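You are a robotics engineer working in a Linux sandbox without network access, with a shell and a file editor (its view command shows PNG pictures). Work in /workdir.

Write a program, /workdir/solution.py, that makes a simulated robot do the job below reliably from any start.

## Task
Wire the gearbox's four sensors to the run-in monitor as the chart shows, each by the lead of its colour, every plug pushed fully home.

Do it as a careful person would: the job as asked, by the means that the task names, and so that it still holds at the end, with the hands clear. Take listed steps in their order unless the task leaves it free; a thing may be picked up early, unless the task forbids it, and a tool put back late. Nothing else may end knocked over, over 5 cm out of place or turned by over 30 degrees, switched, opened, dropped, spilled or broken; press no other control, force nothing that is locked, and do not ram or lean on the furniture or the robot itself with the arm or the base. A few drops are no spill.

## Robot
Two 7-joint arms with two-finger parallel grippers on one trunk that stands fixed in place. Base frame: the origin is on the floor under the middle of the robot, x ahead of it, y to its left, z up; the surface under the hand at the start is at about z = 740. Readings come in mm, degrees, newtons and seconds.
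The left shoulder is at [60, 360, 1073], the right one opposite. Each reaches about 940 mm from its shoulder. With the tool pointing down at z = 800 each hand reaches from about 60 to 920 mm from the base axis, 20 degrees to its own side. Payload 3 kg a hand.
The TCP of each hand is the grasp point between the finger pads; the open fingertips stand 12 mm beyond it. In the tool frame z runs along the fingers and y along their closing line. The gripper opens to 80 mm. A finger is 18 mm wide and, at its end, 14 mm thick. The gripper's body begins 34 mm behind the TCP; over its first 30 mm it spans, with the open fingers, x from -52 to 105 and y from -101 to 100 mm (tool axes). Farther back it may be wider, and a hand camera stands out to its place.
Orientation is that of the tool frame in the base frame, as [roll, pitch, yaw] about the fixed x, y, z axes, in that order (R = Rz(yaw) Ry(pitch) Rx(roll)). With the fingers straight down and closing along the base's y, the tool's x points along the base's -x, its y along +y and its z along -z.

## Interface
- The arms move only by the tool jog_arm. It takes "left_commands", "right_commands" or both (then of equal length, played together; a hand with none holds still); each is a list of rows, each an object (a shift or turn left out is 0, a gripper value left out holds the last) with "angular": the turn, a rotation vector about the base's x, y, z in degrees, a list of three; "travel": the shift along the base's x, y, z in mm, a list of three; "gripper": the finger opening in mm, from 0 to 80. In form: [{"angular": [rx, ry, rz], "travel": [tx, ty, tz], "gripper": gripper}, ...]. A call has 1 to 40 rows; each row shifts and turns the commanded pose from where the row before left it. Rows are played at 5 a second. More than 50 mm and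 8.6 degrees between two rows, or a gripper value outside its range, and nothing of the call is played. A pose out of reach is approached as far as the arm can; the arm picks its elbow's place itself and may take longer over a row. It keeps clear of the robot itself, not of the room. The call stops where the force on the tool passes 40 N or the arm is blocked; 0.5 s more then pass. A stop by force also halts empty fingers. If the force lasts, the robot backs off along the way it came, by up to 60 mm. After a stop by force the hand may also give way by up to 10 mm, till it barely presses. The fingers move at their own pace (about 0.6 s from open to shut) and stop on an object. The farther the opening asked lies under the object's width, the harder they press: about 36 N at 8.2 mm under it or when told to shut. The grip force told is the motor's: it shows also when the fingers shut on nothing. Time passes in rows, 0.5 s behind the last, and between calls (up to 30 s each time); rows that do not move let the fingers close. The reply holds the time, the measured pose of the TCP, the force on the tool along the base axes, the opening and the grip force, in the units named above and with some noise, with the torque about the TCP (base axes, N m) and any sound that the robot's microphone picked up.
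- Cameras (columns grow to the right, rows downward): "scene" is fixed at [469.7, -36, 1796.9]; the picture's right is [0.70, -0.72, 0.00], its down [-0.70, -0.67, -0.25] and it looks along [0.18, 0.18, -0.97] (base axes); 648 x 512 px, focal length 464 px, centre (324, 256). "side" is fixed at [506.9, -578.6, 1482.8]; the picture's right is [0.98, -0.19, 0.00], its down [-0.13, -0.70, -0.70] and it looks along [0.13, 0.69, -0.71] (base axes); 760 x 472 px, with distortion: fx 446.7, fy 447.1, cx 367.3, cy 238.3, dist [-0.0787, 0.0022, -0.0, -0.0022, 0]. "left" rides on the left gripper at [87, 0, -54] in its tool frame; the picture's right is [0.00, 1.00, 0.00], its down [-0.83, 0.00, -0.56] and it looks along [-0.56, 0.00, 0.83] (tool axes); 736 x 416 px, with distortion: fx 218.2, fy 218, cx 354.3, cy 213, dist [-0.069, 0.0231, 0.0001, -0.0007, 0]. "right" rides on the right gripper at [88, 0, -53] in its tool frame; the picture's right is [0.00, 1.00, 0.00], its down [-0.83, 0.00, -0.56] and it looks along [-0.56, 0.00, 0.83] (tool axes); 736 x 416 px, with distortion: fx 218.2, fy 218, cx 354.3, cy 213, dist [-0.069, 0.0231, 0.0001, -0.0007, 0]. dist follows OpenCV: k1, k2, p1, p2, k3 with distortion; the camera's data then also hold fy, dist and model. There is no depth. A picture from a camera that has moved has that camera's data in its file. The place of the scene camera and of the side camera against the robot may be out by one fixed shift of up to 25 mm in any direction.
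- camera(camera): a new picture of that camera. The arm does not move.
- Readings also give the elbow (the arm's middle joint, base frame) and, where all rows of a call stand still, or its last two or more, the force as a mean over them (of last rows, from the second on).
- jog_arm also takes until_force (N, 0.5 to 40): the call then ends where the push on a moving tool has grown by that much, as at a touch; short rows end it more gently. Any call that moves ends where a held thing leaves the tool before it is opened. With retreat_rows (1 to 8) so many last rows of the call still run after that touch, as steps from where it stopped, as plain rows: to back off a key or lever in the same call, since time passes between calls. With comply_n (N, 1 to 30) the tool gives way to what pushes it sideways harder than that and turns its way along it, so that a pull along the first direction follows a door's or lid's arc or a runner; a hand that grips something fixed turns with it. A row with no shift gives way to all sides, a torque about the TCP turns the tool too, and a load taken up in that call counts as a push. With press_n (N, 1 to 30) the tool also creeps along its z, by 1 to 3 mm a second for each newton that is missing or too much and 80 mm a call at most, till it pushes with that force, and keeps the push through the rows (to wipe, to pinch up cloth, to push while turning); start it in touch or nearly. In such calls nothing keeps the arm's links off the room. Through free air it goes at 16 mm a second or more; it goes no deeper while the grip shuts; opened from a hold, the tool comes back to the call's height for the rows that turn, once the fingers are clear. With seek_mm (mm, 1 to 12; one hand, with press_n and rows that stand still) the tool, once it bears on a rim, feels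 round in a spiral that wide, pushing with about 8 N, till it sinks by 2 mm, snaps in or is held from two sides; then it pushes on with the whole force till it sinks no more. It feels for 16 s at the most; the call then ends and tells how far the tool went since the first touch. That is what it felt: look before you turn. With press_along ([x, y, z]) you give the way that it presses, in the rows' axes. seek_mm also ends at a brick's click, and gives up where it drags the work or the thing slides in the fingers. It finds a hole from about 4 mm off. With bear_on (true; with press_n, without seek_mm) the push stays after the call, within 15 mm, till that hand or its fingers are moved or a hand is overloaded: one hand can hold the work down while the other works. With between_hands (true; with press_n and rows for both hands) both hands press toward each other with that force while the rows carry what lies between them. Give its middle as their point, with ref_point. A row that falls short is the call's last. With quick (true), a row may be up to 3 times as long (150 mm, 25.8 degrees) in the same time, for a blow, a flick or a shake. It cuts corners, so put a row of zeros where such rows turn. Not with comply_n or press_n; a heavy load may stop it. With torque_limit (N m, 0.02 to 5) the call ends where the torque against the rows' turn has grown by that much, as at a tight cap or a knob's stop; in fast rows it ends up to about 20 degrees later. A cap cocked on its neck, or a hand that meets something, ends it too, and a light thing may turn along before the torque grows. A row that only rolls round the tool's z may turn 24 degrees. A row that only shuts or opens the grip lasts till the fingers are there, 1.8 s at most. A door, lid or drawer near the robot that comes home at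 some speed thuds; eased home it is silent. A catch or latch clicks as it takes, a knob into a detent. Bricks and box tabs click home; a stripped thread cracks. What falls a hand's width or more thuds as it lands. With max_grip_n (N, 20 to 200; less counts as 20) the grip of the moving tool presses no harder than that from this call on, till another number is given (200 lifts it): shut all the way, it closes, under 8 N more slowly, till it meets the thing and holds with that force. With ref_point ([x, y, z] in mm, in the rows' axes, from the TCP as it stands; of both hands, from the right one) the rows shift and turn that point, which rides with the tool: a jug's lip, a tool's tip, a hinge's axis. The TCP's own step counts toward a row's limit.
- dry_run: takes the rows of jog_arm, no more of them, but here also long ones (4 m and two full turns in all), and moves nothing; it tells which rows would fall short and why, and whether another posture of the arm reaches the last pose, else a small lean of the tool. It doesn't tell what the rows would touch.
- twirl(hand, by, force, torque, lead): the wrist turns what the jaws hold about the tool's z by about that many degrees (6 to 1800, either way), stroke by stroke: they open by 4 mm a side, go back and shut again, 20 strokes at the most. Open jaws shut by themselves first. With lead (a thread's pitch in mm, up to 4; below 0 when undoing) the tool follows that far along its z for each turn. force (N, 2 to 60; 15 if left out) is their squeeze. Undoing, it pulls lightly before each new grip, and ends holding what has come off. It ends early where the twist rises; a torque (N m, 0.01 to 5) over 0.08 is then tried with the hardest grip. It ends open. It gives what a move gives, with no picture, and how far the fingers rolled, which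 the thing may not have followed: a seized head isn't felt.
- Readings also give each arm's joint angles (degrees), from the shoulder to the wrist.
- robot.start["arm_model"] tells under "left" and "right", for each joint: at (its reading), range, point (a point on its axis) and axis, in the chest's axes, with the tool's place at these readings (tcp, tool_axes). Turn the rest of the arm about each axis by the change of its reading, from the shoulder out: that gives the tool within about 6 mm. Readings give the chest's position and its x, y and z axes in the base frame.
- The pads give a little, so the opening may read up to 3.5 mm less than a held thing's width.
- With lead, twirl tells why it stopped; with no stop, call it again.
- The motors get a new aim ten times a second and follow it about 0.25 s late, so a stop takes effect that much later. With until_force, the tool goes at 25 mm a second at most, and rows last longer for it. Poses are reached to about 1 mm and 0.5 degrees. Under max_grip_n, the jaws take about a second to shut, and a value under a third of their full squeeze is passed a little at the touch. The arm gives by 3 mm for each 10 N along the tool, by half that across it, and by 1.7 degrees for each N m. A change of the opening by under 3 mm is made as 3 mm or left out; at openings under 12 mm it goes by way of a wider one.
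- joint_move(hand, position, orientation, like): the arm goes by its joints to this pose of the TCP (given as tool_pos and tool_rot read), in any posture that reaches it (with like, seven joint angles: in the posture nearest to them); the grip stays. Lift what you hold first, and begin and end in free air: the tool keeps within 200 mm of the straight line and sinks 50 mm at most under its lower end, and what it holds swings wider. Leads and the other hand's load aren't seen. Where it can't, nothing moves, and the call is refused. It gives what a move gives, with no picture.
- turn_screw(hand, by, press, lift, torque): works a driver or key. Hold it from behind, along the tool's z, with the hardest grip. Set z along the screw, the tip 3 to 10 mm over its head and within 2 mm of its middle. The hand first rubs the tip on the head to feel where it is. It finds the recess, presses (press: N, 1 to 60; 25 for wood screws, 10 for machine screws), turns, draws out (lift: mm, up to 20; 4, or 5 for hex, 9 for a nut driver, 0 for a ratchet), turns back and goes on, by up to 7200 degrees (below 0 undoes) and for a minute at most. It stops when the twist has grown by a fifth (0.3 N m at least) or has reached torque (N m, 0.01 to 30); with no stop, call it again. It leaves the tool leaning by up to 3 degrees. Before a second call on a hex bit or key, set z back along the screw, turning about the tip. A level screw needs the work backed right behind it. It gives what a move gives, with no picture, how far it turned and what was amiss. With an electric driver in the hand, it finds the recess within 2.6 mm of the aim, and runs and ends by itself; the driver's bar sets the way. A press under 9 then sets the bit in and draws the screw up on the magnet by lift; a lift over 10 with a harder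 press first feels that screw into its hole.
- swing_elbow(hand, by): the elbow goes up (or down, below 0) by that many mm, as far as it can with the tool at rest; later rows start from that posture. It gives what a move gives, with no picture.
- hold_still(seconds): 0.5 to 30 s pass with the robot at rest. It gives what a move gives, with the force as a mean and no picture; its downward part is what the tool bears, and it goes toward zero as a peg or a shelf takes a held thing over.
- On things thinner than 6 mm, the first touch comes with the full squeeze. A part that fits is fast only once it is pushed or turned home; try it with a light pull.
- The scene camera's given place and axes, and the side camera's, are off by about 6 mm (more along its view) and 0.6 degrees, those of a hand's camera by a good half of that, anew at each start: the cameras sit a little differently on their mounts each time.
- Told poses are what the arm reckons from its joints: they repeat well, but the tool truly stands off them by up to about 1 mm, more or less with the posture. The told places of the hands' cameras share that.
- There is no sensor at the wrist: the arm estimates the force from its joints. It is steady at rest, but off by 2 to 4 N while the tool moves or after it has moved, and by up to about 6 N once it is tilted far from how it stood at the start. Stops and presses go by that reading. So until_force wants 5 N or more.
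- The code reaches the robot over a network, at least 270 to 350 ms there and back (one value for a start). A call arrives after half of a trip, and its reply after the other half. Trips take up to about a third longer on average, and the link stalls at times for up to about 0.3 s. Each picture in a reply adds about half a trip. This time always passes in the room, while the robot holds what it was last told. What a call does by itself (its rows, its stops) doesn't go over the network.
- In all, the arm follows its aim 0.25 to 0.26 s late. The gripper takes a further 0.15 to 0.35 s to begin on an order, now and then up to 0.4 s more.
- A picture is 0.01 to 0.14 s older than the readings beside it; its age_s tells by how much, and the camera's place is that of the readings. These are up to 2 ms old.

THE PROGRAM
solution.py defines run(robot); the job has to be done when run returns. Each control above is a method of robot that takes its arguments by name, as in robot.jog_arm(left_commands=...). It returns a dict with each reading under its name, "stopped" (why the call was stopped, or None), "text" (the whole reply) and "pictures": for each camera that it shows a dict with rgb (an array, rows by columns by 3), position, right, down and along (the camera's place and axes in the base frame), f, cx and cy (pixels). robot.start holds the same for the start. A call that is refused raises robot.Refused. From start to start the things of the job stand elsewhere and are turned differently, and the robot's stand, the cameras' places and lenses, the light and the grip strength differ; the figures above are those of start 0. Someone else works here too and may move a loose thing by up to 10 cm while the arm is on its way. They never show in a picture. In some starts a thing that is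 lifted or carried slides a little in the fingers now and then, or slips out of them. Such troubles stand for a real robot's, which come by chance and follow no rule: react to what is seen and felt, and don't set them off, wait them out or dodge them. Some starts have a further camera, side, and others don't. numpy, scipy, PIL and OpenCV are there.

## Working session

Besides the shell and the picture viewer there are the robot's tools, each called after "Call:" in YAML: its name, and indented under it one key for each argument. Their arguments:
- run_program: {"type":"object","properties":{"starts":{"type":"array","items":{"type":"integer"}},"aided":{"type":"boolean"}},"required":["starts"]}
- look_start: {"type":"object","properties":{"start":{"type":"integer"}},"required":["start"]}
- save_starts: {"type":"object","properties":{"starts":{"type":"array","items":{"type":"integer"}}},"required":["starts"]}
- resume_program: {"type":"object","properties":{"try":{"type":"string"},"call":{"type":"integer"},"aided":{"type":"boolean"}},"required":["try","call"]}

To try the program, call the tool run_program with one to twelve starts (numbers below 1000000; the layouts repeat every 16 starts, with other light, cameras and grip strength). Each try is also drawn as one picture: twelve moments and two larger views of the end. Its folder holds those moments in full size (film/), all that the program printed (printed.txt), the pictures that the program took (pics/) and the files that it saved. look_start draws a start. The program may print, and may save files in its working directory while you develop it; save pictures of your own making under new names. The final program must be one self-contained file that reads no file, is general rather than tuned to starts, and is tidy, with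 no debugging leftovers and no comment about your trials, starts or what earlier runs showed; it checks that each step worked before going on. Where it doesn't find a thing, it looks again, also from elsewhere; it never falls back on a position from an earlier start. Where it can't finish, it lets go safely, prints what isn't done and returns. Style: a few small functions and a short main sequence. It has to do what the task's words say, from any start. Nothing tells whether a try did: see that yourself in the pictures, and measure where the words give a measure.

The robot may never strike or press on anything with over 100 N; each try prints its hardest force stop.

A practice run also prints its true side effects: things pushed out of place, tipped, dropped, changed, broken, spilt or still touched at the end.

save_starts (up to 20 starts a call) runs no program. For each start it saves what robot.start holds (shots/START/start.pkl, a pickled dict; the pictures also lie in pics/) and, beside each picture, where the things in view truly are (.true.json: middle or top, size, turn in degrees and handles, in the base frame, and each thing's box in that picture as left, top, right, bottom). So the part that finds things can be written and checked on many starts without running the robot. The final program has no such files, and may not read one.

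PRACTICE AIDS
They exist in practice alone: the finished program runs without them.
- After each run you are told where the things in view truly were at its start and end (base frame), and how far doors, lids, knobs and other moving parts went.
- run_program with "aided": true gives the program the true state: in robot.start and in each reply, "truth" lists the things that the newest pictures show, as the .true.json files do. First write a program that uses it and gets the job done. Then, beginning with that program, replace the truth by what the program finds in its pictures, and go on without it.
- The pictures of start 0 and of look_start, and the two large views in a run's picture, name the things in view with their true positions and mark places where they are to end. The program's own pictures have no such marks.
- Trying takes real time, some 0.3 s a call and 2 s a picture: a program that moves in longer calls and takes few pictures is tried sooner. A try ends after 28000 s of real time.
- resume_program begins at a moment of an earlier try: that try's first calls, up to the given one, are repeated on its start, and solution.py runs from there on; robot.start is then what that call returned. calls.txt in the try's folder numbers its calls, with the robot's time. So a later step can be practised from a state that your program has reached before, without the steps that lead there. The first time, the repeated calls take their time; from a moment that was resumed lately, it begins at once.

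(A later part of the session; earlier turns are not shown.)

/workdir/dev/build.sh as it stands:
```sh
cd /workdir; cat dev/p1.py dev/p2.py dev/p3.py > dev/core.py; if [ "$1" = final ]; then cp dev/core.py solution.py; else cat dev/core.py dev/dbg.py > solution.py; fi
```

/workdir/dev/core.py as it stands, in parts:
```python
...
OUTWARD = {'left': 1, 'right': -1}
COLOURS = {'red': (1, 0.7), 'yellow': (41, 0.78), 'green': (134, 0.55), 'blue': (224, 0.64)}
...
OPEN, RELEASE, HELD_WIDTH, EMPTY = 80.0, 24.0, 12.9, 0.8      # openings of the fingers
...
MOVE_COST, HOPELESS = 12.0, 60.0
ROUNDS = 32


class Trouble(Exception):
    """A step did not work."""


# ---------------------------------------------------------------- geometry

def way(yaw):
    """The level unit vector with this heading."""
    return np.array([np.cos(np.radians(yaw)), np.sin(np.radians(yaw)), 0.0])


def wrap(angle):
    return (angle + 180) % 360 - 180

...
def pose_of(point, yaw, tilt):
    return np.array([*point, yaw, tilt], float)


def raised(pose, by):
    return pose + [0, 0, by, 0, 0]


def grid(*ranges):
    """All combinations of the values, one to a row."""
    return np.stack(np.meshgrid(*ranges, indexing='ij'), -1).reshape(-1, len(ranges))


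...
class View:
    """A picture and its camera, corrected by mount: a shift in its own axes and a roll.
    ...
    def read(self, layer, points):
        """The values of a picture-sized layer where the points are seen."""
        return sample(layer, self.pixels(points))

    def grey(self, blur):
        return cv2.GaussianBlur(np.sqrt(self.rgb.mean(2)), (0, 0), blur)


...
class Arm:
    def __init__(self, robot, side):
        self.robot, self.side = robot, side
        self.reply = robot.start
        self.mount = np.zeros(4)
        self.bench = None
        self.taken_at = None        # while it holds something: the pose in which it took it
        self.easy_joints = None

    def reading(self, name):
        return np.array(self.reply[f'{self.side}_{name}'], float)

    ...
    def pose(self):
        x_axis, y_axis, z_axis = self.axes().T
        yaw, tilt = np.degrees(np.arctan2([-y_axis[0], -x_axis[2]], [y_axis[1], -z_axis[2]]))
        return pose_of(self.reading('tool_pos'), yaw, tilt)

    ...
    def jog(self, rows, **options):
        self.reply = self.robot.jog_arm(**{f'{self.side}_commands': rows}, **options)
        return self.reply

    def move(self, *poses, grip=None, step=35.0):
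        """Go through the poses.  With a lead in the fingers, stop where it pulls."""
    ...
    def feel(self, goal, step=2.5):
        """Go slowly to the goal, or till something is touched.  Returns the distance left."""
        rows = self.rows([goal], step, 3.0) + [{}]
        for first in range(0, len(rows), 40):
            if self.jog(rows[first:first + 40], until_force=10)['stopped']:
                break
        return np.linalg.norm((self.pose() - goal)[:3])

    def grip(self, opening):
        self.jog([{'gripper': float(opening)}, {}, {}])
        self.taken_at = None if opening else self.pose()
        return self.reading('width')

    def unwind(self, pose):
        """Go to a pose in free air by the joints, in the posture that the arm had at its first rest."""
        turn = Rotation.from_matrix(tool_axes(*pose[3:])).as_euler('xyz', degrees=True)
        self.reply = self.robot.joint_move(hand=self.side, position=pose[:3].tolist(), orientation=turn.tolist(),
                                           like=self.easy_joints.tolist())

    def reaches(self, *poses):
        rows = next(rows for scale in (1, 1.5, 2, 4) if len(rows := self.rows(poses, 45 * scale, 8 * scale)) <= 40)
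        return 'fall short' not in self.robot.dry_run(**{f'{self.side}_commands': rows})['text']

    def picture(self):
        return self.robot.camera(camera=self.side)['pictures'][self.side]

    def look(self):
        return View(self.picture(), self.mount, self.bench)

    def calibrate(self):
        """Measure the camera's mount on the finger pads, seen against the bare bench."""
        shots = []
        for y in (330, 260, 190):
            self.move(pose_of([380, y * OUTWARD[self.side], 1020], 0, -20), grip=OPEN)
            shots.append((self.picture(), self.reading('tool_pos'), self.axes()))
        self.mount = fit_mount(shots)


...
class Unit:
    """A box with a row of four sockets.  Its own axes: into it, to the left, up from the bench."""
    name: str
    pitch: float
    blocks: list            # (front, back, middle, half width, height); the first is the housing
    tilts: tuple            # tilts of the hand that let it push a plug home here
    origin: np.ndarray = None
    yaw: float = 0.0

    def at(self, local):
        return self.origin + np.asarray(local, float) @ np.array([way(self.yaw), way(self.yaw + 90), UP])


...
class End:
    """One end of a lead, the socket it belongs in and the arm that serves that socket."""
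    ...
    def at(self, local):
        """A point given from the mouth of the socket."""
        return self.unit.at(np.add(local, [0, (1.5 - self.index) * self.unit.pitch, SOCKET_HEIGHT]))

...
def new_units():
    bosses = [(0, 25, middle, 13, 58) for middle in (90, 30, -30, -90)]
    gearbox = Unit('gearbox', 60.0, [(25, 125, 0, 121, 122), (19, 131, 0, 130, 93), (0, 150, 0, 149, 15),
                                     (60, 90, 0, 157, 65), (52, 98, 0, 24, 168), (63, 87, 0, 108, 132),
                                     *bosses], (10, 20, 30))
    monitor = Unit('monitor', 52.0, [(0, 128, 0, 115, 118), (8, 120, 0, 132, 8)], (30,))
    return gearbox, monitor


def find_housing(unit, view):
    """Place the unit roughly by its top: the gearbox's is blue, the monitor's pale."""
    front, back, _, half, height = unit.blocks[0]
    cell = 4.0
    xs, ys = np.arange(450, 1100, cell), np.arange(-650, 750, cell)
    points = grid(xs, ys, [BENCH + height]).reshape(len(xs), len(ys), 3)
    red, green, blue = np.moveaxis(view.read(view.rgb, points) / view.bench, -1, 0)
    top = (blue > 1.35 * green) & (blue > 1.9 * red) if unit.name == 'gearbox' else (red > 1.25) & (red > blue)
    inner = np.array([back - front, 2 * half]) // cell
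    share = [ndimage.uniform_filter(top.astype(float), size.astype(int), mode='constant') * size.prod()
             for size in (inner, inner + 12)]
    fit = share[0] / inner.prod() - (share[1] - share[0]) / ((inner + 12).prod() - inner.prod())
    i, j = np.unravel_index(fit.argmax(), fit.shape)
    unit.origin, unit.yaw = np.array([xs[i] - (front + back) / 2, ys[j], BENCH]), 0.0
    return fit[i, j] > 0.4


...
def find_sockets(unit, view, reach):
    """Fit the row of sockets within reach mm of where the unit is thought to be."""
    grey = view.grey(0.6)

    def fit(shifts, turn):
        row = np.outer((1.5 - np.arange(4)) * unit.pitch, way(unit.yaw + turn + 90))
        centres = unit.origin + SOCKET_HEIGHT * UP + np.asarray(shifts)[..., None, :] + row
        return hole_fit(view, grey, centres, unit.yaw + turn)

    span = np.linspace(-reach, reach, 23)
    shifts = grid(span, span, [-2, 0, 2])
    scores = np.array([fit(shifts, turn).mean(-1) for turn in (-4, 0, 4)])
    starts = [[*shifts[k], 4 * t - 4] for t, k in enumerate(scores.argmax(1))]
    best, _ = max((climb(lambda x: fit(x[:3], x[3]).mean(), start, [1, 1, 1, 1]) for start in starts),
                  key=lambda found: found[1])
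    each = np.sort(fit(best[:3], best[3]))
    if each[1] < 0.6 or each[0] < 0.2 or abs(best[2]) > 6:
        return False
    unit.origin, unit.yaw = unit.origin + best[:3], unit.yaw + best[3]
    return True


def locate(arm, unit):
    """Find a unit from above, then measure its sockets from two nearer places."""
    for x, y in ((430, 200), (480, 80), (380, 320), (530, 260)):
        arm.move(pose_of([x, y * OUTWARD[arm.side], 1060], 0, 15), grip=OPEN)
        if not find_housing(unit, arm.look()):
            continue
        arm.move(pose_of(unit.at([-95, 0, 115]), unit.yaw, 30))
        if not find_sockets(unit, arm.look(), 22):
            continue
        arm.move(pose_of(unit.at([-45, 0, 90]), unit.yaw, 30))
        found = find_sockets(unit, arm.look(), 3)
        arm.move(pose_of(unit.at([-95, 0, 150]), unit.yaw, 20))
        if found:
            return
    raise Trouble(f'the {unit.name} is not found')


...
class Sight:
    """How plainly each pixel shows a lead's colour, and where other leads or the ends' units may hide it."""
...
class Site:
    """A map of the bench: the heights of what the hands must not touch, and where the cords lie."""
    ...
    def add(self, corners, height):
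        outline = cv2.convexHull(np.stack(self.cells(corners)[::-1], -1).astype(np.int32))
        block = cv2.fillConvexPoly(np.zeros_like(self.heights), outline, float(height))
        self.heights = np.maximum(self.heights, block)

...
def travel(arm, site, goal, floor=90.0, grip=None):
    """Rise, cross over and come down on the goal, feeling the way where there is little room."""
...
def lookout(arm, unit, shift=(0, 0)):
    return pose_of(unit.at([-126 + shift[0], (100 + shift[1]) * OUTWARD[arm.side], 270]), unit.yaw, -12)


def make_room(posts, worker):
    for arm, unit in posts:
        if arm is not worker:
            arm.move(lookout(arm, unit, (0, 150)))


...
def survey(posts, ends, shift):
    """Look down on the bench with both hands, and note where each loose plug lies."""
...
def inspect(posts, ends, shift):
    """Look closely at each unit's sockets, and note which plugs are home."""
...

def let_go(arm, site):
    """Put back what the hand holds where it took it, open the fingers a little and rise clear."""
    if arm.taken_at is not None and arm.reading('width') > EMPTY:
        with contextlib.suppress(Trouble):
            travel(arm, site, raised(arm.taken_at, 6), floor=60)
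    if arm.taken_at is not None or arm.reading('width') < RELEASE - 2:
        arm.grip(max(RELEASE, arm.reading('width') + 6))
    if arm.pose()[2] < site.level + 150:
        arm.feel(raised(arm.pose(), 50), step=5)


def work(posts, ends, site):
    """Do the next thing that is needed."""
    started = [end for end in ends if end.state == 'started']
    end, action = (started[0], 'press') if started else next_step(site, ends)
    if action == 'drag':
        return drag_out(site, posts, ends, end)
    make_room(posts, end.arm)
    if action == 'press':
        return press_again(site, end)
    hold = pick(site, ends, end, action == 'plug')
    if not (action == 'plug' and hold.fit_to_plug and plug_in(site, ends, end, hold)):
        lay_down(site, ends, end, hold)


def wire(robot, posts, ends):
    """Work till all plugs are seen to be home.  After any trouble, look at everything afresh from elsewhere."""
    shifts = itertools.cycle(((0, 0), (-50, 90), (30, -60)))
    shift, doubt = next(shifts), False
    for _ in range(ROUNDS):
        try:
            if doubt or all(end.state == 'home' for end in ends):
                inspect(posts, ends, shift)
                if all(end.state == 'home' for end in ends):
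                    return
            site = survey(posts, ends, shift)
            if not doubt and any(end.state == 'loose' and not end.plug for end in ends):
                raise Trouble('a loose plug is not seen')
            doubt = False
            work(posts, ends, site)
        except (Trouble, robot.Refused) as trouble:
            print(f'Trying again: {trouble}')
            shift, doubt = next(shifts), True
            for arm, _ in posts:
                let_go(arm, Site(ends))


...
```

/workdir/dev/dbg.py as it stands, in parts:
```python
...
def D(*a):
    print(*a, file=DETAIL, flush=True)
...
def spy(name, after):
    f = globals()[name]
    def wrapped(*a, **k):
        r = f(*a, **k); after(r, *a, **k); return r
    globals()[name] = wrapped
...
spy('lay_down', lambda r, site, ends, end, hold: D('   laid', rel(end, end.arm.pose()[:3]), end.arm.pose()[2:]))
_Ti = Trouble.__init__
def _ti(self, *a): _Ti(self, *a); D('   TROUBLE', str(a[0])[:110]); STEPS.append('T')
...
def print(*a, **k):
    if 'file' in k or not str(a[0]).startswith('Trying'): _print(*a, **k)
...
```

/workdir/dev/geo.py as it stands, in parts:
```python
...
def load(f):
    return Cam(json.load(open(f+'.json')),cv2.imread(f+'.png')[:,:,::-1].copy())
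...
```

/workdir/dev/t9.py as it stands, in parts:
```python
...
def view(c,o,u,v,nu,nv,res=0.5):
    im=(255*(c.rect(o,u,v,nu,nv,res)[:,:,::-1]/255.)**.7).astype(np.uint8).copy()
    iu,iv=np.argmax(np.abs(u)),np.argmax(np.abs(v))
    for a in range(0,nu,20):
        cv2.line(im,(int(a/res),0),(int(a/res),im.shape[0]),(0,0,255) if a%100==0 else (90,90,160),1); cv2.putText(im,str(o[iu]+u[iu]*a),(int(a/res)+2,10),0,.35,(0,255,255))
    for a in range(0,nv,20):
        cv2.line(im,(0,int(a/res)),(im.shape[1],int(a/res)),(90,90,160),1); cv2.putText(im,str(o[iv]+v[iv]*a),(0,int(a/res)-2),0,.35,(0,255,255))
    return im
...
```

View /workdir/v/a.png

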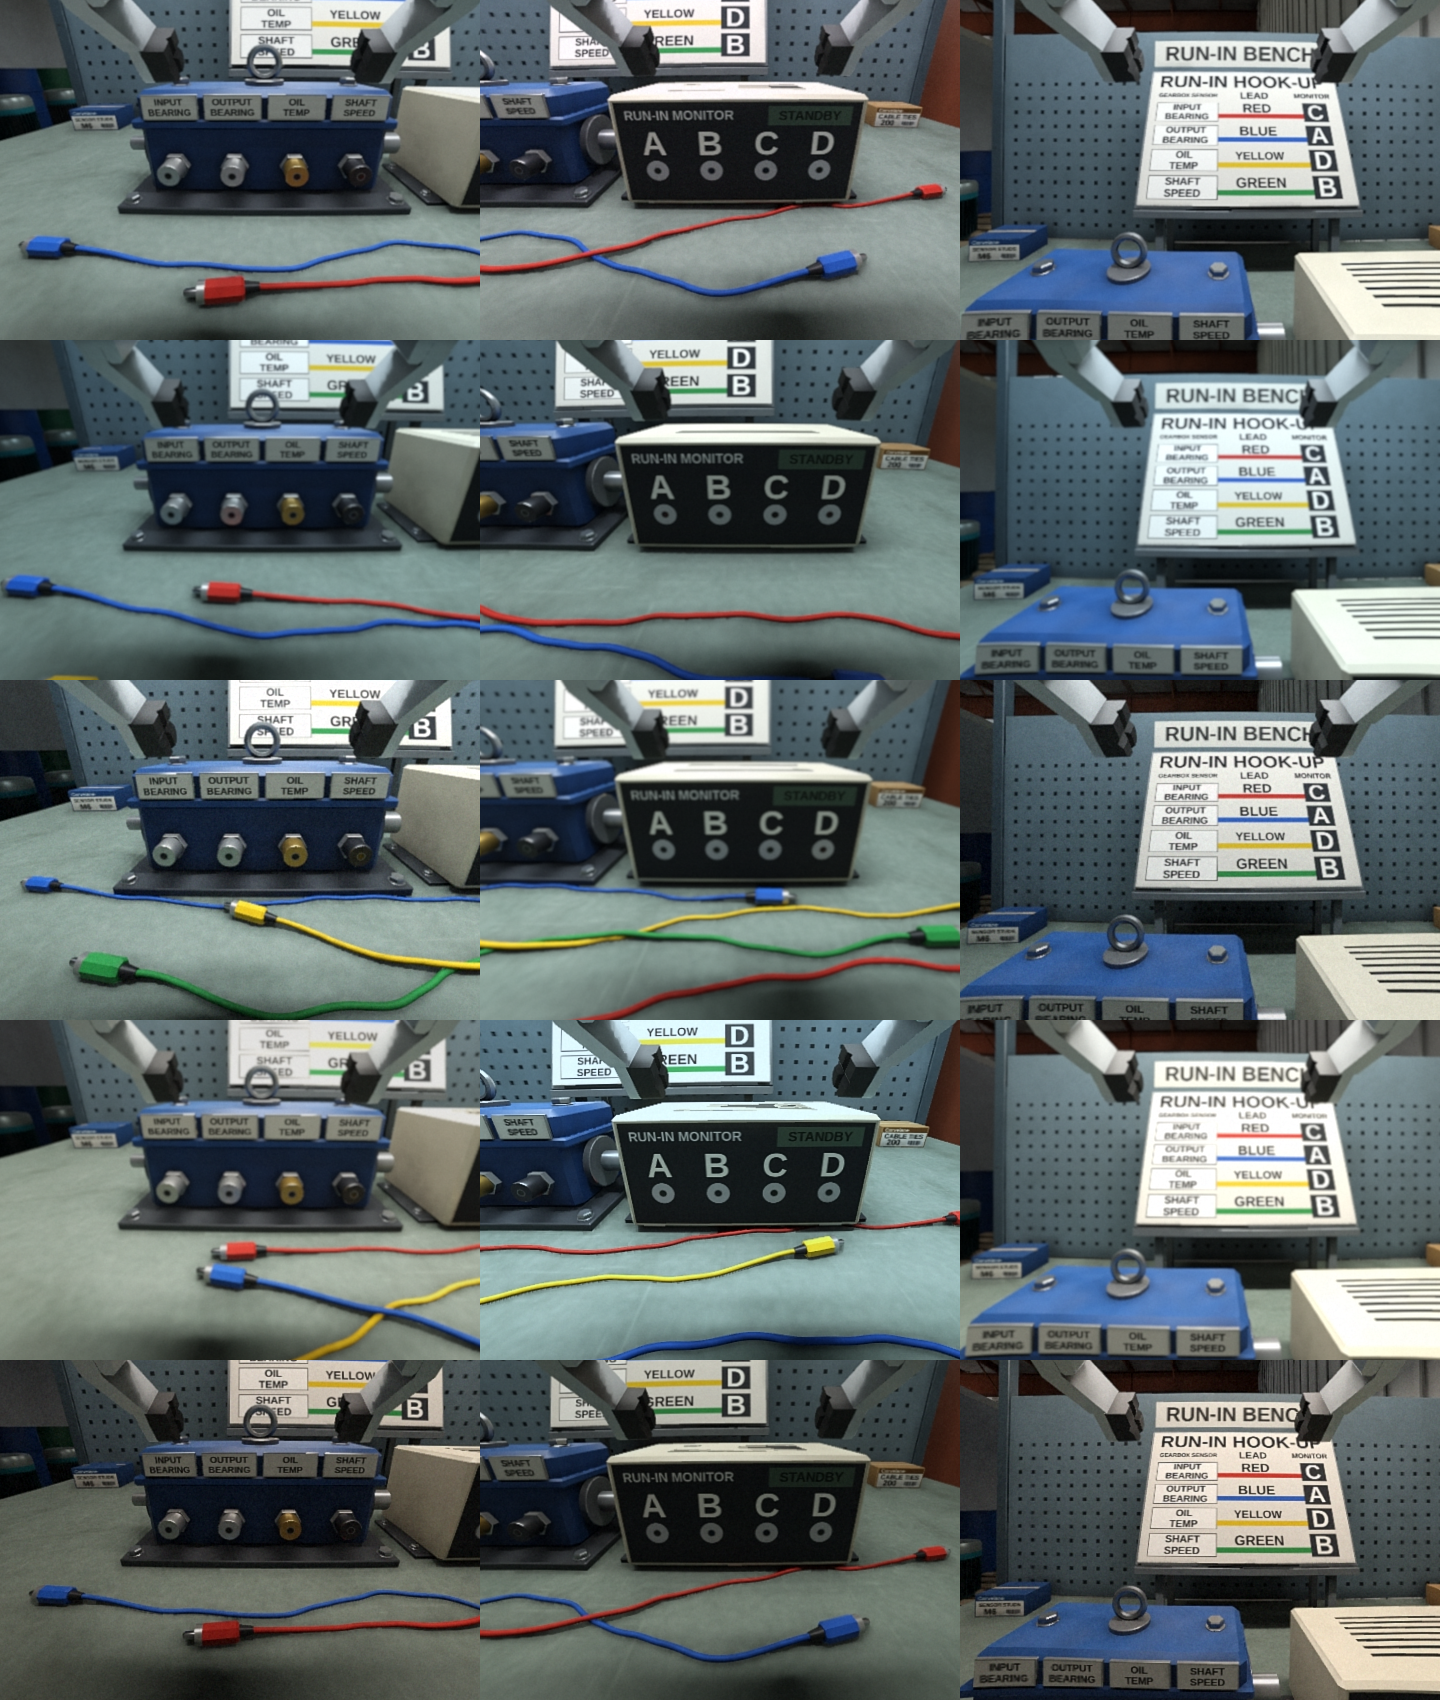

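```bash
cd /workdir && cat > dev/t22.py <<'E'
import pickle,sys,cv2,numpy as np
sys.path.insert(0,'dev')
from core import *
np.set_printoptions(suppress=True,precision=1)
def ray(view,px):
    p=cv2.undistortPoints(np.array([[px]],float),np.array([[view.focal[0],0,view.centre[0]],[0,view.focal[1],view.centre[1]],[0,0,1]]),np.asarray(view.dist,float))[0,0]
    d=np.array([*p,1])@view.axes; return view.place,d/np.linalg.norm(d)
for s in (23,24,28,29,39,40):
    d=pickle.load(open(f'runs/021_start{s}/chart.pkl','rb'))
    g,m=new_units(); g.origin,g.yaw=d['gearbox'][2:]
    vs=[View(*d[k],d['left']) for k in ('chart0','chart1')]
    for c in COLOURS:
        ends=[]
        for v in vs:
            L=Sight(v,c).layer>0.5
            n,lab,st,ce=cv2.connectedComponentsWithStats(L.astype(np.uint8))
            ok=[i for i in range(1,n) if st[i,2]>60 and st[i,3]<14 and 140<ce[i,1]<270 and 200<ce[i,0]<420]
            if not ok: ends.append(None); continue
            ys,xs=np.nonzero(lab==ok[0])
            ends.append([(xs.min()-.5,ys[xs<xs.min()+4].mean()),(xs.max()+.5,ys[xs>xs.max()-4].mean())])
        if None in ends: print(s,c,'none'); continue
        out=[]
        for k in (0,1):
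            A=np.zeros((3,3));b=np.zeros(3)
            for v,e in zip(vs,ends):
                o,r=ray(v,e[k]); P=np.eye(3)-np.outer(r,r); A+=P;b+=P@o
            out.append(np.linalg.solve(A,b)-g.origin)
        print(s,c,*out)
E
python3 dev/t22.py
```

```text
23 red [ 328.6 -283.4  321.8] [304.4 -92.1 317.1]
23 yellow [ 285.  -280.8  217.6] [281.7 -90.4 218.1]
23 green [ 254.8 -275.7  168.2] [256.7 -91.  167.9]
23 blue [ 295.7 -278.6  268.6] [291.8 -92.3 268. ]
24 red [ 314.5 -279.   320.1] [314.1 -91.3 319.9]
24 yellow [ 276.  -277.9  218.3] [277.6 -91.9 219.1]
24 green [ 255.4 -275.3  168.3] [253.9 -92.4 169.5]
24 blue [ 291.2 -278.3  268.8] [298.7 -91.8 270. ]
28 red [ 316.3 -278.7  318.7] [310.4 -90.9 317.5]
28 yellow [ 279.2 -279.   216.6] [274.4 -91.5 217.3]
28 green [ 259.6 -277.2  166.3] [261.1 -92.  166.1]
28 blue [ 289.2 -276.1  266.4] [299.1 -91.1 267.6]
29 red [ 316.8 -281.3  317.2] [310.7 -92.8 316.1]
29 yellow [ 277.3 -279.5  215.3] [272.5 -93.5 215.9]
29 green [ 257.7 -278.9  164.7] [252.4 -93.6 166.3]
29 blue [ 296.  -281.3  265.7] [294.2 -93.3 266.1]
39 red [ 318.5 -280.1  318.9] [320.6 -91.5 318.6]
39 yellow [ 281.4 -280.6  216.7] [275.8 -92.3 216.7]
39 green [ 261.3 -278.7  165.5] [265.6 -92.7 164.8]
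39 blue [ 302.  -280.2  267.6] [297.9 -91.8 267.3]
40 red [ 313.5 -278.6  319.5] [318.9 -90.3 321.1]
40 yellow [ 266.  -275.1  219.3] [272.  -91.8 219. ]
40 green [ 264.4 -279.   167.5] [253.1 -92.4 169.3]
40 blue [ 297.1 -279.1  269.8] [295.7 -91.  269.3]
```

```bash
cd /workdir && cat > dev/pc.py <<'E'


# ---------------------------------------------------------------- the chart

def flat_picture(view, layer, unit, middle, size, lean=0.0):
    """A layer as it is on a face of this width and height that leans back by lean, one pixel to the mm."""
    up, left = (np.arange(extent / 2, -extent / 2, -1.0) for extent in size[::-1])
    local = middle + grid(up, left) @ [[np.sin(np.radians(lean)), 0, np.cos(np.radians(lean))], [0, 1, 0]]
    return view.read(layer, unit.at(local)).reshape(len(up), len(left)).astype(np.float32)


def socket_labels(view, unit):
    """Pictures of what is written over each socket of a unit."""
    depth, height, size = unit.label
    return [flat_picture(view, view.grey(0.5), unit, [depth, (1.5 - index) * unit.pitch, height], size)
            for index in range(4)]


def chart_row(view, gearbox, colour):
    """Pictures of the sensor's name and the monitor's letter at the two ends of the chart's line of this colour."""
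    paper, line = (flat_picture(view, layer, gearbox, CHART_MIDDLE, (560, 300), CHART_LEAN)
                   for layer in (view.grey(0.5), Sight(view, colour).layer))
    thin = line - np.maximum(np.roll(line, 10, 0), np.roll(line, -10, 0))
    long = cv2.blur(thin, (CHART_LINE, 3), borderType=cv2.BORDER_CONSTANT)[30:-30, 230:-160]
    row, column = np.add(np.unravel_index(long.argmax(), long.shape), [30, 230])
    if long.max() < 0.2:
        raise Trouble(f'the {colour} line of the chart is not seen')
    left, right = column - CHART_LINE // 2, column + CHART_LINE // 2
    return paper[row - 36:row + 16, left - 125:left], paper[row - 36:row + 16, right:right + 50]
E
cat > dev/t23.py <<'E'
import pickle,sys,cv2,numpy as np
sys.path.insert(0,'dev')
from core import *
CHART_MIDDLE,CHART_LEAN,CHART_LINE=np.array([286,-155,243]),20,187
exec(open('dev/pc.py').read())
rows=[]
for s in (23,28,29,39):
    d=pickle.load(open(f'runs/021_start{s}/chart.pkl','rb'))
    g,m=new_units(); g.origin,g.yaw=d['gearbox'][2:]; m.origin,m.yaw=d['monitor'][2:]
    v=View(*d['chart1'],d['left'])
    a=flat_picture(v,v.grey(.5),g,CHART_MIDDLE,(560,300),20)
    b=flat_picture(v,sum(Sight(v,c).layer for c in COLOURS),g,CHART_MIDDLE,(560,300),20)*16
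    vg=View(*d['gearbox'][:2],d['left']); vm=View(*d['monitor'][:2],d['right'])
    c=flat_picture(vg,vg.grey(.5),g,np.array([22,0,100]),(260,75))
    e=flat_picture(vm,vm.grey(.5),m,np.array([0,0,75]),(260,75))
    rows.append(np.hstack([a,b,cv2.resize(np.vstack([c,e]),None,fx=2,fy=2)]))
cv2.imwrite('v/a.png',np.clip(np.vstack(rows)*16,0,255))
E
python3 dev/t23.py
```

```text
[ WARN:0@0.632] global loadsave.cpp:1063 imwrite_ Unsupported depth image for selected encoder is fallbacked to CV_8U.
```

View /workdir/v/a.png

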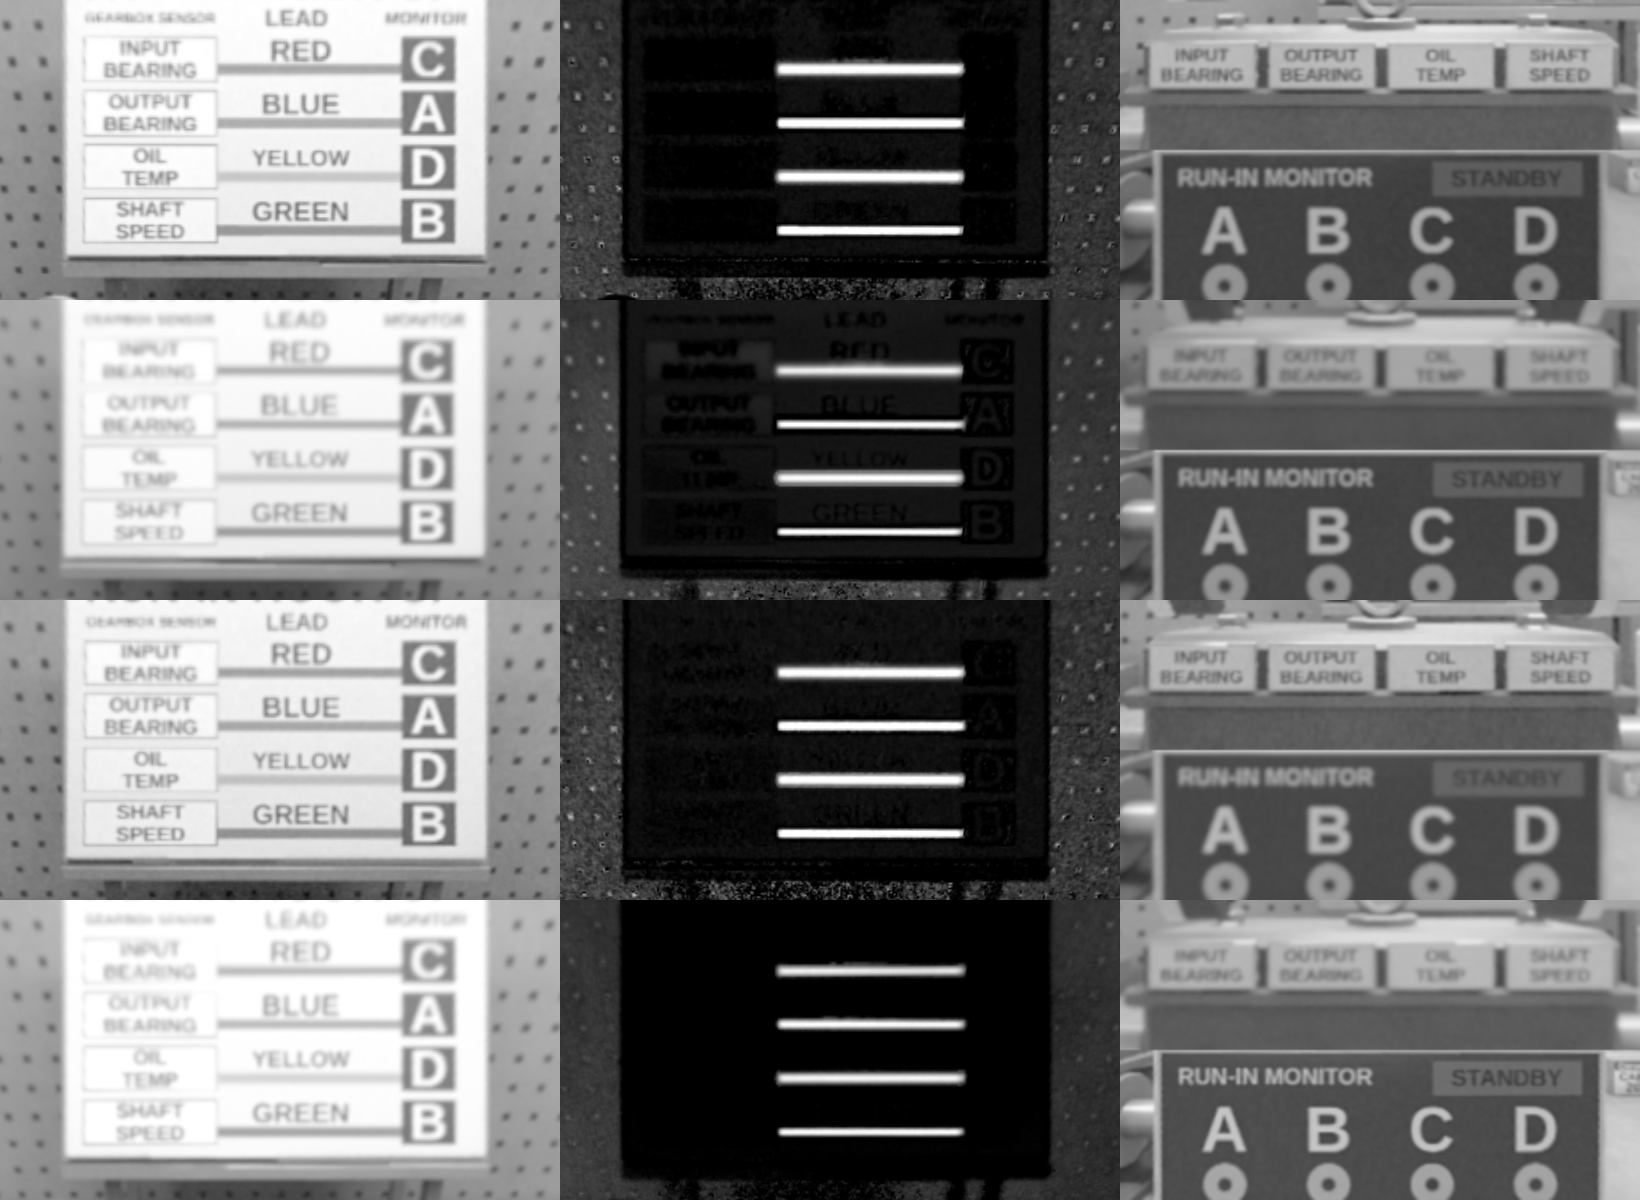

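```bash
cd /workdir && cat > dev/pc.py <<'E'


# ---------------------------------------------------------------- the chart

def flat_picture(view, layer, unit, middle, size, scale=1.0, lean=0.0):
    """A layer as it is on a face by the unit that leans back by lean: size in pixels, scale pixels to the mm."""
    left, up = (np.arange(extent / 2, -extent / 2, -1.0) / scale for extent in size)
    local = middle + grid(up, left) @ [[np.sin(np.radians(lean)), 0, np.cos(np.radians(lean))], [0, 1, 0]]
    return view.read(layer, unit.at(local)).reshape(len(up), len(left)).astype(np.float32)


def chart_row(view, gearbox, colour):
    """Pictures of the sensor's name and the monitor's letter at the two ends of the chart's line of this colour."""
    paper, line = (flat_picture(view, layer, gearbox, CHART_MIDDLE, (600, 320), lean=CHART_LEAN)
                   for layer in (view.grey(0.5), Sight(view, colour).layer))
    thin = line - np.maximum(np.roll(line, 10, 0), np.roll(line, -10, 0))
    long = cv2.blur(thin, (CHART_LINE, 3), borderType=cv2.BORDER_CONSTANT)[30:-30, 220:-140]
    row, column = np.add(np.unravel_index(long.argmax(), long.shape), [30, 220])
    if long.max() < 0.2:
        raise Trouble(f'the {colour} line of the chart is not seen')
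    return paper[row - 29:row + 11, column - 216:column - 102], paper[row - 29:row + 11, column + 98:column + 139]


def matching_sockets(view, unit, signs):
    """For each sign from the chart, the socket of this unit that is labelled with it."""
    depth, height, scale = unit.labels
    grey, size = view.grey(0.5), np.add(signs[0].shape[::-1], 20)
    labels = [[flat_picture(view, grey, unit, [depth, (1.5 - index) * unit.pitch, height], size, scale * zoom)
               for zoom in (0.95, 1.0, 1.05)] for index in range(4)]
    fits = np.array([[max(cv2.matchTemplate(label, sign, cv2.TM_CCOEFF_NORMED).max() for label in sizes)
                      for sizes in labels] for sign in signs])
    *_, second, best = sorted(itertools.permutations(range(4)), key=lambda order: fits[range(4), order].sum())
    print(fits.round(2).tolist(), best, fits[range(4), best].min(), (fits[range(4), best] - fits[range(4), second]).sum())
    if fits[range(4), best].min() < 0.5 or (fits[range(4), best] - fits[range(4), second]).sum() < 0.08:
        raise Trouble(f'the labels of the {unit.name} cannot be matched to the chart')
    return best
E
cat > dev/t23.py <<'E'
import pickle,sys,cv2,numpy as np
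sys.path.insert(0,'dev')
from core import *
CHART_MIDDLE,CHART_LEAN,CHART_LINE=np.array([286,-155,243]),20,187
exec(open('dev/pc.py').read().replace('print(fits.round(2).tolist(),','print('))
for s in (23,24,28,29,39,40):
  for k in ('chart1','chart0'):
    d=pickle.load(open(f'runs/021_start{s}/chart.pkl','rb'))
    g,m=new_units(); g.origin,g.yaw=d['gearbox'][2:]; m.origin,m.yaw=d['monitor'][2:]
    g.labels=(22,104.5,2.22); m.labels=(0,72.5,1.48)
    v=View(*d[k],d['left'])
    vg=View(*d['gearbox'][:2],d['left']); vm=View(*d['monitor'][:2],d['right'])
    signs=list(zip(*[chart_row(v,g,c) for c in COLOURS]))
    print(s,k)
    for vv,u,sg in zip((vg,vm),(g,m),signs):
        try: matching_sockets(vv,u,sg)
        except Trouble as e: print(e)
E
python3 dev/t23.py
```

```text
23 chart1
(0, 2, 3, 1) 0.9256599 0.3758412
(2, 3, 1, 0) 0.98081505 0.4029253
23 chart0
(0, 2, 3, 1) 0.9272921 0.37378597
(2, 3, 1, 0) 0.9852671 0.4041347
24 chart1
(0, 2, 3, 1) 0.95616144 0.32705516
(2, 3, 1, 0) 0.95034325 0.3691066
24 chart0
(0, 2, 3, 1) 0.94580764 0.34527177
(2, 3, 1, 0) 0.9549034 0.38470906
28 chart1
(0, 2, 3, 1) 0.95803714 0.29755658
(2, 3, 1, 0) 0.914434 0.39385104
28 chart0
(0, 2, 3, 1) 0.96323293 0.32687414
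(2, 3, 1, 0) 0.91689515 0.3883351
29 chart1
(0, 2, 3, 1) 0.9297812 0.35793293
(2, 3, 1, 0) 0.98398495 0.4019488
29 chart0
(0, 2, 3, 1) 0.92301345 0.36193424
(2, 3, 1, 0) 0.9767415 0.39731437
39 chart1
(0, 2, 3, 1) 0.95957726 0.31630433
(2, 3, 1, 0) 0.8725744 0.35680407
39 chart0
(0, 2, 3, 1) 0.94496346 0.2902056
(2, 3, 1, 0) 0.8663492 0.36334908
40 chart1
(0, 2, 3, 1) 0.9313201 0.40812165
(2, 3, 1, 0) 0.97272676 0.38701296
40 chart0
(0, 2, 3, 1) 0.9269718 0.39514178
(2, 3, 1, 0) 0.97359043 0.39390576
```

```bash
cd /workdir && python3 - <<'E'
import re
p1=open('dev/p1.py').read(); p3=open('dev/p3.py').read(); pc=open('dev/pc.py').read()
def sub(s,a,b):
    assert s.count(a)==1,(s.count(a),a); return s.replace(a,b)
p1=sub(p1,"""ROUNDS = 32

""","""ROUNDS = 32

# The chart leans behind the units: its middle in the gearbox's axes, its lean and the length of its coloured lines.
CHART_MIDDLE, CHART_LEAN, CHART_LINE = (286, -155, 243), 20.0, 187

""")
p1=sub(p1,'''    """A step did not work."""
''','''    """A step did not work."""


def retry(step, choices):
    """The result of the step with the first of the choices that lets it work."""
    for choice in choices[:-1]:
        try:
            return step(choice)
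        except Trouble as trouble:
            print(f'Trying again: {trouble}')
    return step(choices[-1])
''')
p1=sub(p1,"""        self.easy_joints = None

""","""        self.easy_joints = self.reading('joint angles')

    def call(self, control, **arguments):
        try:
            return getattr(self.robot, control)(**arguments)
        except self.robot.Refused as refusal:
            raise Trouble(f'{control} is refused: {refusal}') from refusal

""")
p1=sub(p1,"self.robot.jog_arm(**{","self.call('jog_arm', **{")
p1=sub(p1,"""self.robot.joint_move(hand=self.side, position=pose[:3].tolist(), orientation=turn.tolist(),
                                           like=""","""self.call('joint_move', hand=self.side, position=pose[:3].tolist(), orientation=turn.tolist(),
                               like=""")
p1=sub(p1,"self.robot.dry_run(**{","self.call('dry_run', **{")
p1=sub(p1,"self.robot.camera(camera=self.side)","self.call('camera', camera=self.side)")
p1=sub(p1,'''    def calibrate(self):
        """Measure the camera's mount on the finger pads, seen against the bare bench."""
        shots = []
        for y in (330, 260, 190):
            self.move(pose_of([380, y''','''    def calibrate(self, x):
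        """Measure the camera's mount on the finger pads, seen against the bench this far ahead."""
        shots = []
        for y in (330, 260, 190):
            self.move(pose_of([x, y''')
p1=sub(p1,"""    origin: np.ndarray = None
""","""    labels: tuple           # depth and height of the sockets' labels, and how much larger the chart prints them
    origin: np.ndarray = None
""")
p1=sub(p1,"*bosses], (10, 20, 30))","*bosses], (10, 20, 30), (22, 104.5, 2.22))")
p1=sub(p1,"(8, 120, 0, 132, 8)], (30,))","(8, 120, 0, 132, 8)], (30,), (0, 72.5, 1.48))")
p1=sub(p1,"    return fit[i, j] > 0.4\n","    if fit[i, j] < 0.4:\n        raise Trouble(f'the {unit.name} is not seen')\n")
p1=sub(p1,"""        return False
    unit.origin, unit.yaw = unit.origin + best[:3], unit.yaw + best[3]
    return True
""","""        raise Trouble(f'the sockets of the {unit.name} are not seen')
    unit.origin, unit.yaw = unit.origin + best[:3], unit.yaw + best[3]
""")
p1=p1[:p1.index('def locate(arm, unit):')]+'''def locate(arm, unit, place):
    """Find a unit from above this place, then measure its sockets from two nearer ones."""
    arm.move(pose_of([place[0], place[1] * OUTWARD[arm.side], 1060], 0, 15), grip=OPEN)
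    overview = View(arm.picture(), arm.mount)
    arm.bench = overview.bench
    find_housing(unit, overview)
    for spot, reach in (([-95, 0, 115], 22), ([-45, 0, 90], 3)):
        arm.move(pose_of(unit.at(spot), unit.yaw, 30))
        find_sockets(unit, arm.look(), reach)
    arm.move(pose_of(unit.at([-95, 0, 150]), unit.yaw, 20))
'''
pc=pc[:pc.index('def matching_sockets')]+'''def matching_sockets(view, unit, signs):
    """For each sign from the chart, the socket of this unit that is labelled with it."""
    depth, height, scale = unit.labels
    grey, size = view.grey(0.5), np.add(signs[0].shape[::-1], 20)
    labels = [[flat_picture(view, grey, unit, [depth, (1.5 - index) * unit.pitch, height], size, scale * zoom)
               for zoom in (0.95, 1.0, 1.05)] for index in range(4)]
    fits = np.array([[max(cv2.matchTemplate(label, sign, cv2.TM_CCOEFF_NORMED).max() for label in zoomed)
                      for zoomed in labels] for sign in signs])
    *_, second, best = sorted(itertools.permutations(range(4)), key=lambda order: fits[range(4), order].sum())
    if fits[range(4), best].min() < 0.6 or (fits[range(4), best] - fits[range(4), second]).sum() < 0.1:
        raise Trouble(f'the labels of the {unit.name} cannot be matched to the chart')
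    return best
'''
p3=p3[:p3.index('def let_go(')]+'''def let_go(arm, site):
    """Put back what the hand holds where it took it, open the fingers a little and rise clear."""
    with contextlib.suppress(Trouble):
        if arm.taken_at is not None and arm.reading('width') > EMPTY:
            travel(arm, site, raised(arm.taken_at, 6), floor=60)
    with contextlib.suppress(Trouble):
        if arm.taken_at is not None or arm.reading('width') < RELEASE - 2:
            arm.grip(min(max(RELEASE, arm.reading('width') + 6), OPEN))
        if arm.pose()[2] < site.level + 150:
            arm.feel(raised(arm.pose(), 50), step=5)


def prepare(posts):
    """Measure the cameras' mounts and find the units."""
    for arm, _ in reversed(posts):
        retry(arm.calibrate, (380, 340, 420))
    for arm, unit in posts:
        retry(functools.partial(locate, arm, unit), ((430, 200), (480, 80), (380, 320), (530, 260)))
        arm.move(lookout(arm, unit))
        arm.easy_joints = arm.reading('joint angles')


def read_chart(posts, shift):
    """Compare the chart with the units' labels, both seen from this far aside.  Returns the ends to plug in."""
    fronts = []
    for arm, unit in posts:
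        arm.move(pose_of(unit.at([-80, shift / 2, 150]), unit.yaw, 34))
        fronts.append(arm.look())
        arm.move(lookout(arm, unit))
    reader, gearbox = posts[0]
    make_room(posts, reader)
    reader.move(pose_of(gearbox.at([-60, shift - 100, 305]), gearbox.yaw, 50))
    chart = reader.look()
    reader.move(lookout(reader, gearbox))
    columns = zip(*(chart_row(chart, gearbox, colour) for colour in COLOURS))
    ends = [[End(colour, arm, unit, index) for colour, index in zip(COLOURS, matching_sockets(front, unit, signs))]
            for (arm, unit), front, signs in zip(posts, fronts, columns)]
    for first, second in zip(*ends):
        first.partner, second.partner = second, first
    return [end for lead in zip(*ends) for end in lead]


'''+p3[p3.index('def work('):p3.index('def wire(')]+'''def wire(posts, ends):
    """Work till all plugs are seen to be home.  After any trouble, look at everything afresh from elsewhere."""
    shifts = itertools.cycle(((0, 0), (-50, 90), (30, -60)))
    shift, doubt = next(shifts), False
    for _ in range(ROUNDS):
        try:
            if doubt or all(end.state == 'home' for end in ends):
                inspect(posts, ends, shift)
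                if all(end.state == 'home' for end in ends):
                    return
            site = survey(posts, ends, shift)
            if not doubt and any(end.state == 'loose' and not end.plug for end in ends):
                raise Trouble('a loose plug is not seen')
            doubt = False
            work(posts, ends, site)
        except Trouble as trouble:
            print(f'Trying again: {trouble}')
            shift, doubt = next(shifts), True
            for arm, _ in posts:
                let_go(arm, Site(ends))
    with contextlib.suppress(Trouble):
        inspect(posts, ends, shift)


def run(robot):
    posts = [(Arm(robot, side), unit) for side, unit in zip(OUTWARD, new_units())]
    try:
        prepare(posts)
        ends = retry(functools.partial(read_chart, posts), (0, -40, 40))
    except Trouble as trouble:
        print(f'Not done: no lead is plugged in, because {trouble}.')
        return
    wire(posts, ends)
    missing = [str(end) for end in ends if end.state != 'home']
    print(f"Not done, as these are not home: {'; '.join(missing)}." if missing else 'All eight plugs are home.')
'''
open('dev/p1.py','w').write(p1); open('dev/p3.py','w').write(p3); open('dev/pc.py','w').write(pc)
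E
sed -i 's#cat dev/p1.py dev/p2.py#cat dev/p1.py dev/pc.py dev/p2.py#' dev/build.sh
python3 - <<'E'
s=open('/workdir/dev/dbg.py').read()
s=s.replace("_Ti = Trouble.__init__","spy('read_chart', lambda r, posts, shift: D('   chart', [(e.colour, e.index) for e in r], posts[0][0].reading('joint angles')))\n_Ti = Trouble.__init__")
open('/workdir/dev/dbg.py','w').write(s)
E
sh dev/build.sh; python3 -c "import solution"; python3 -m pyflakes dev/core.py 2>&1 | head; rm -f detail.txt
```

```text
python3.13: No module named pyflakes
```

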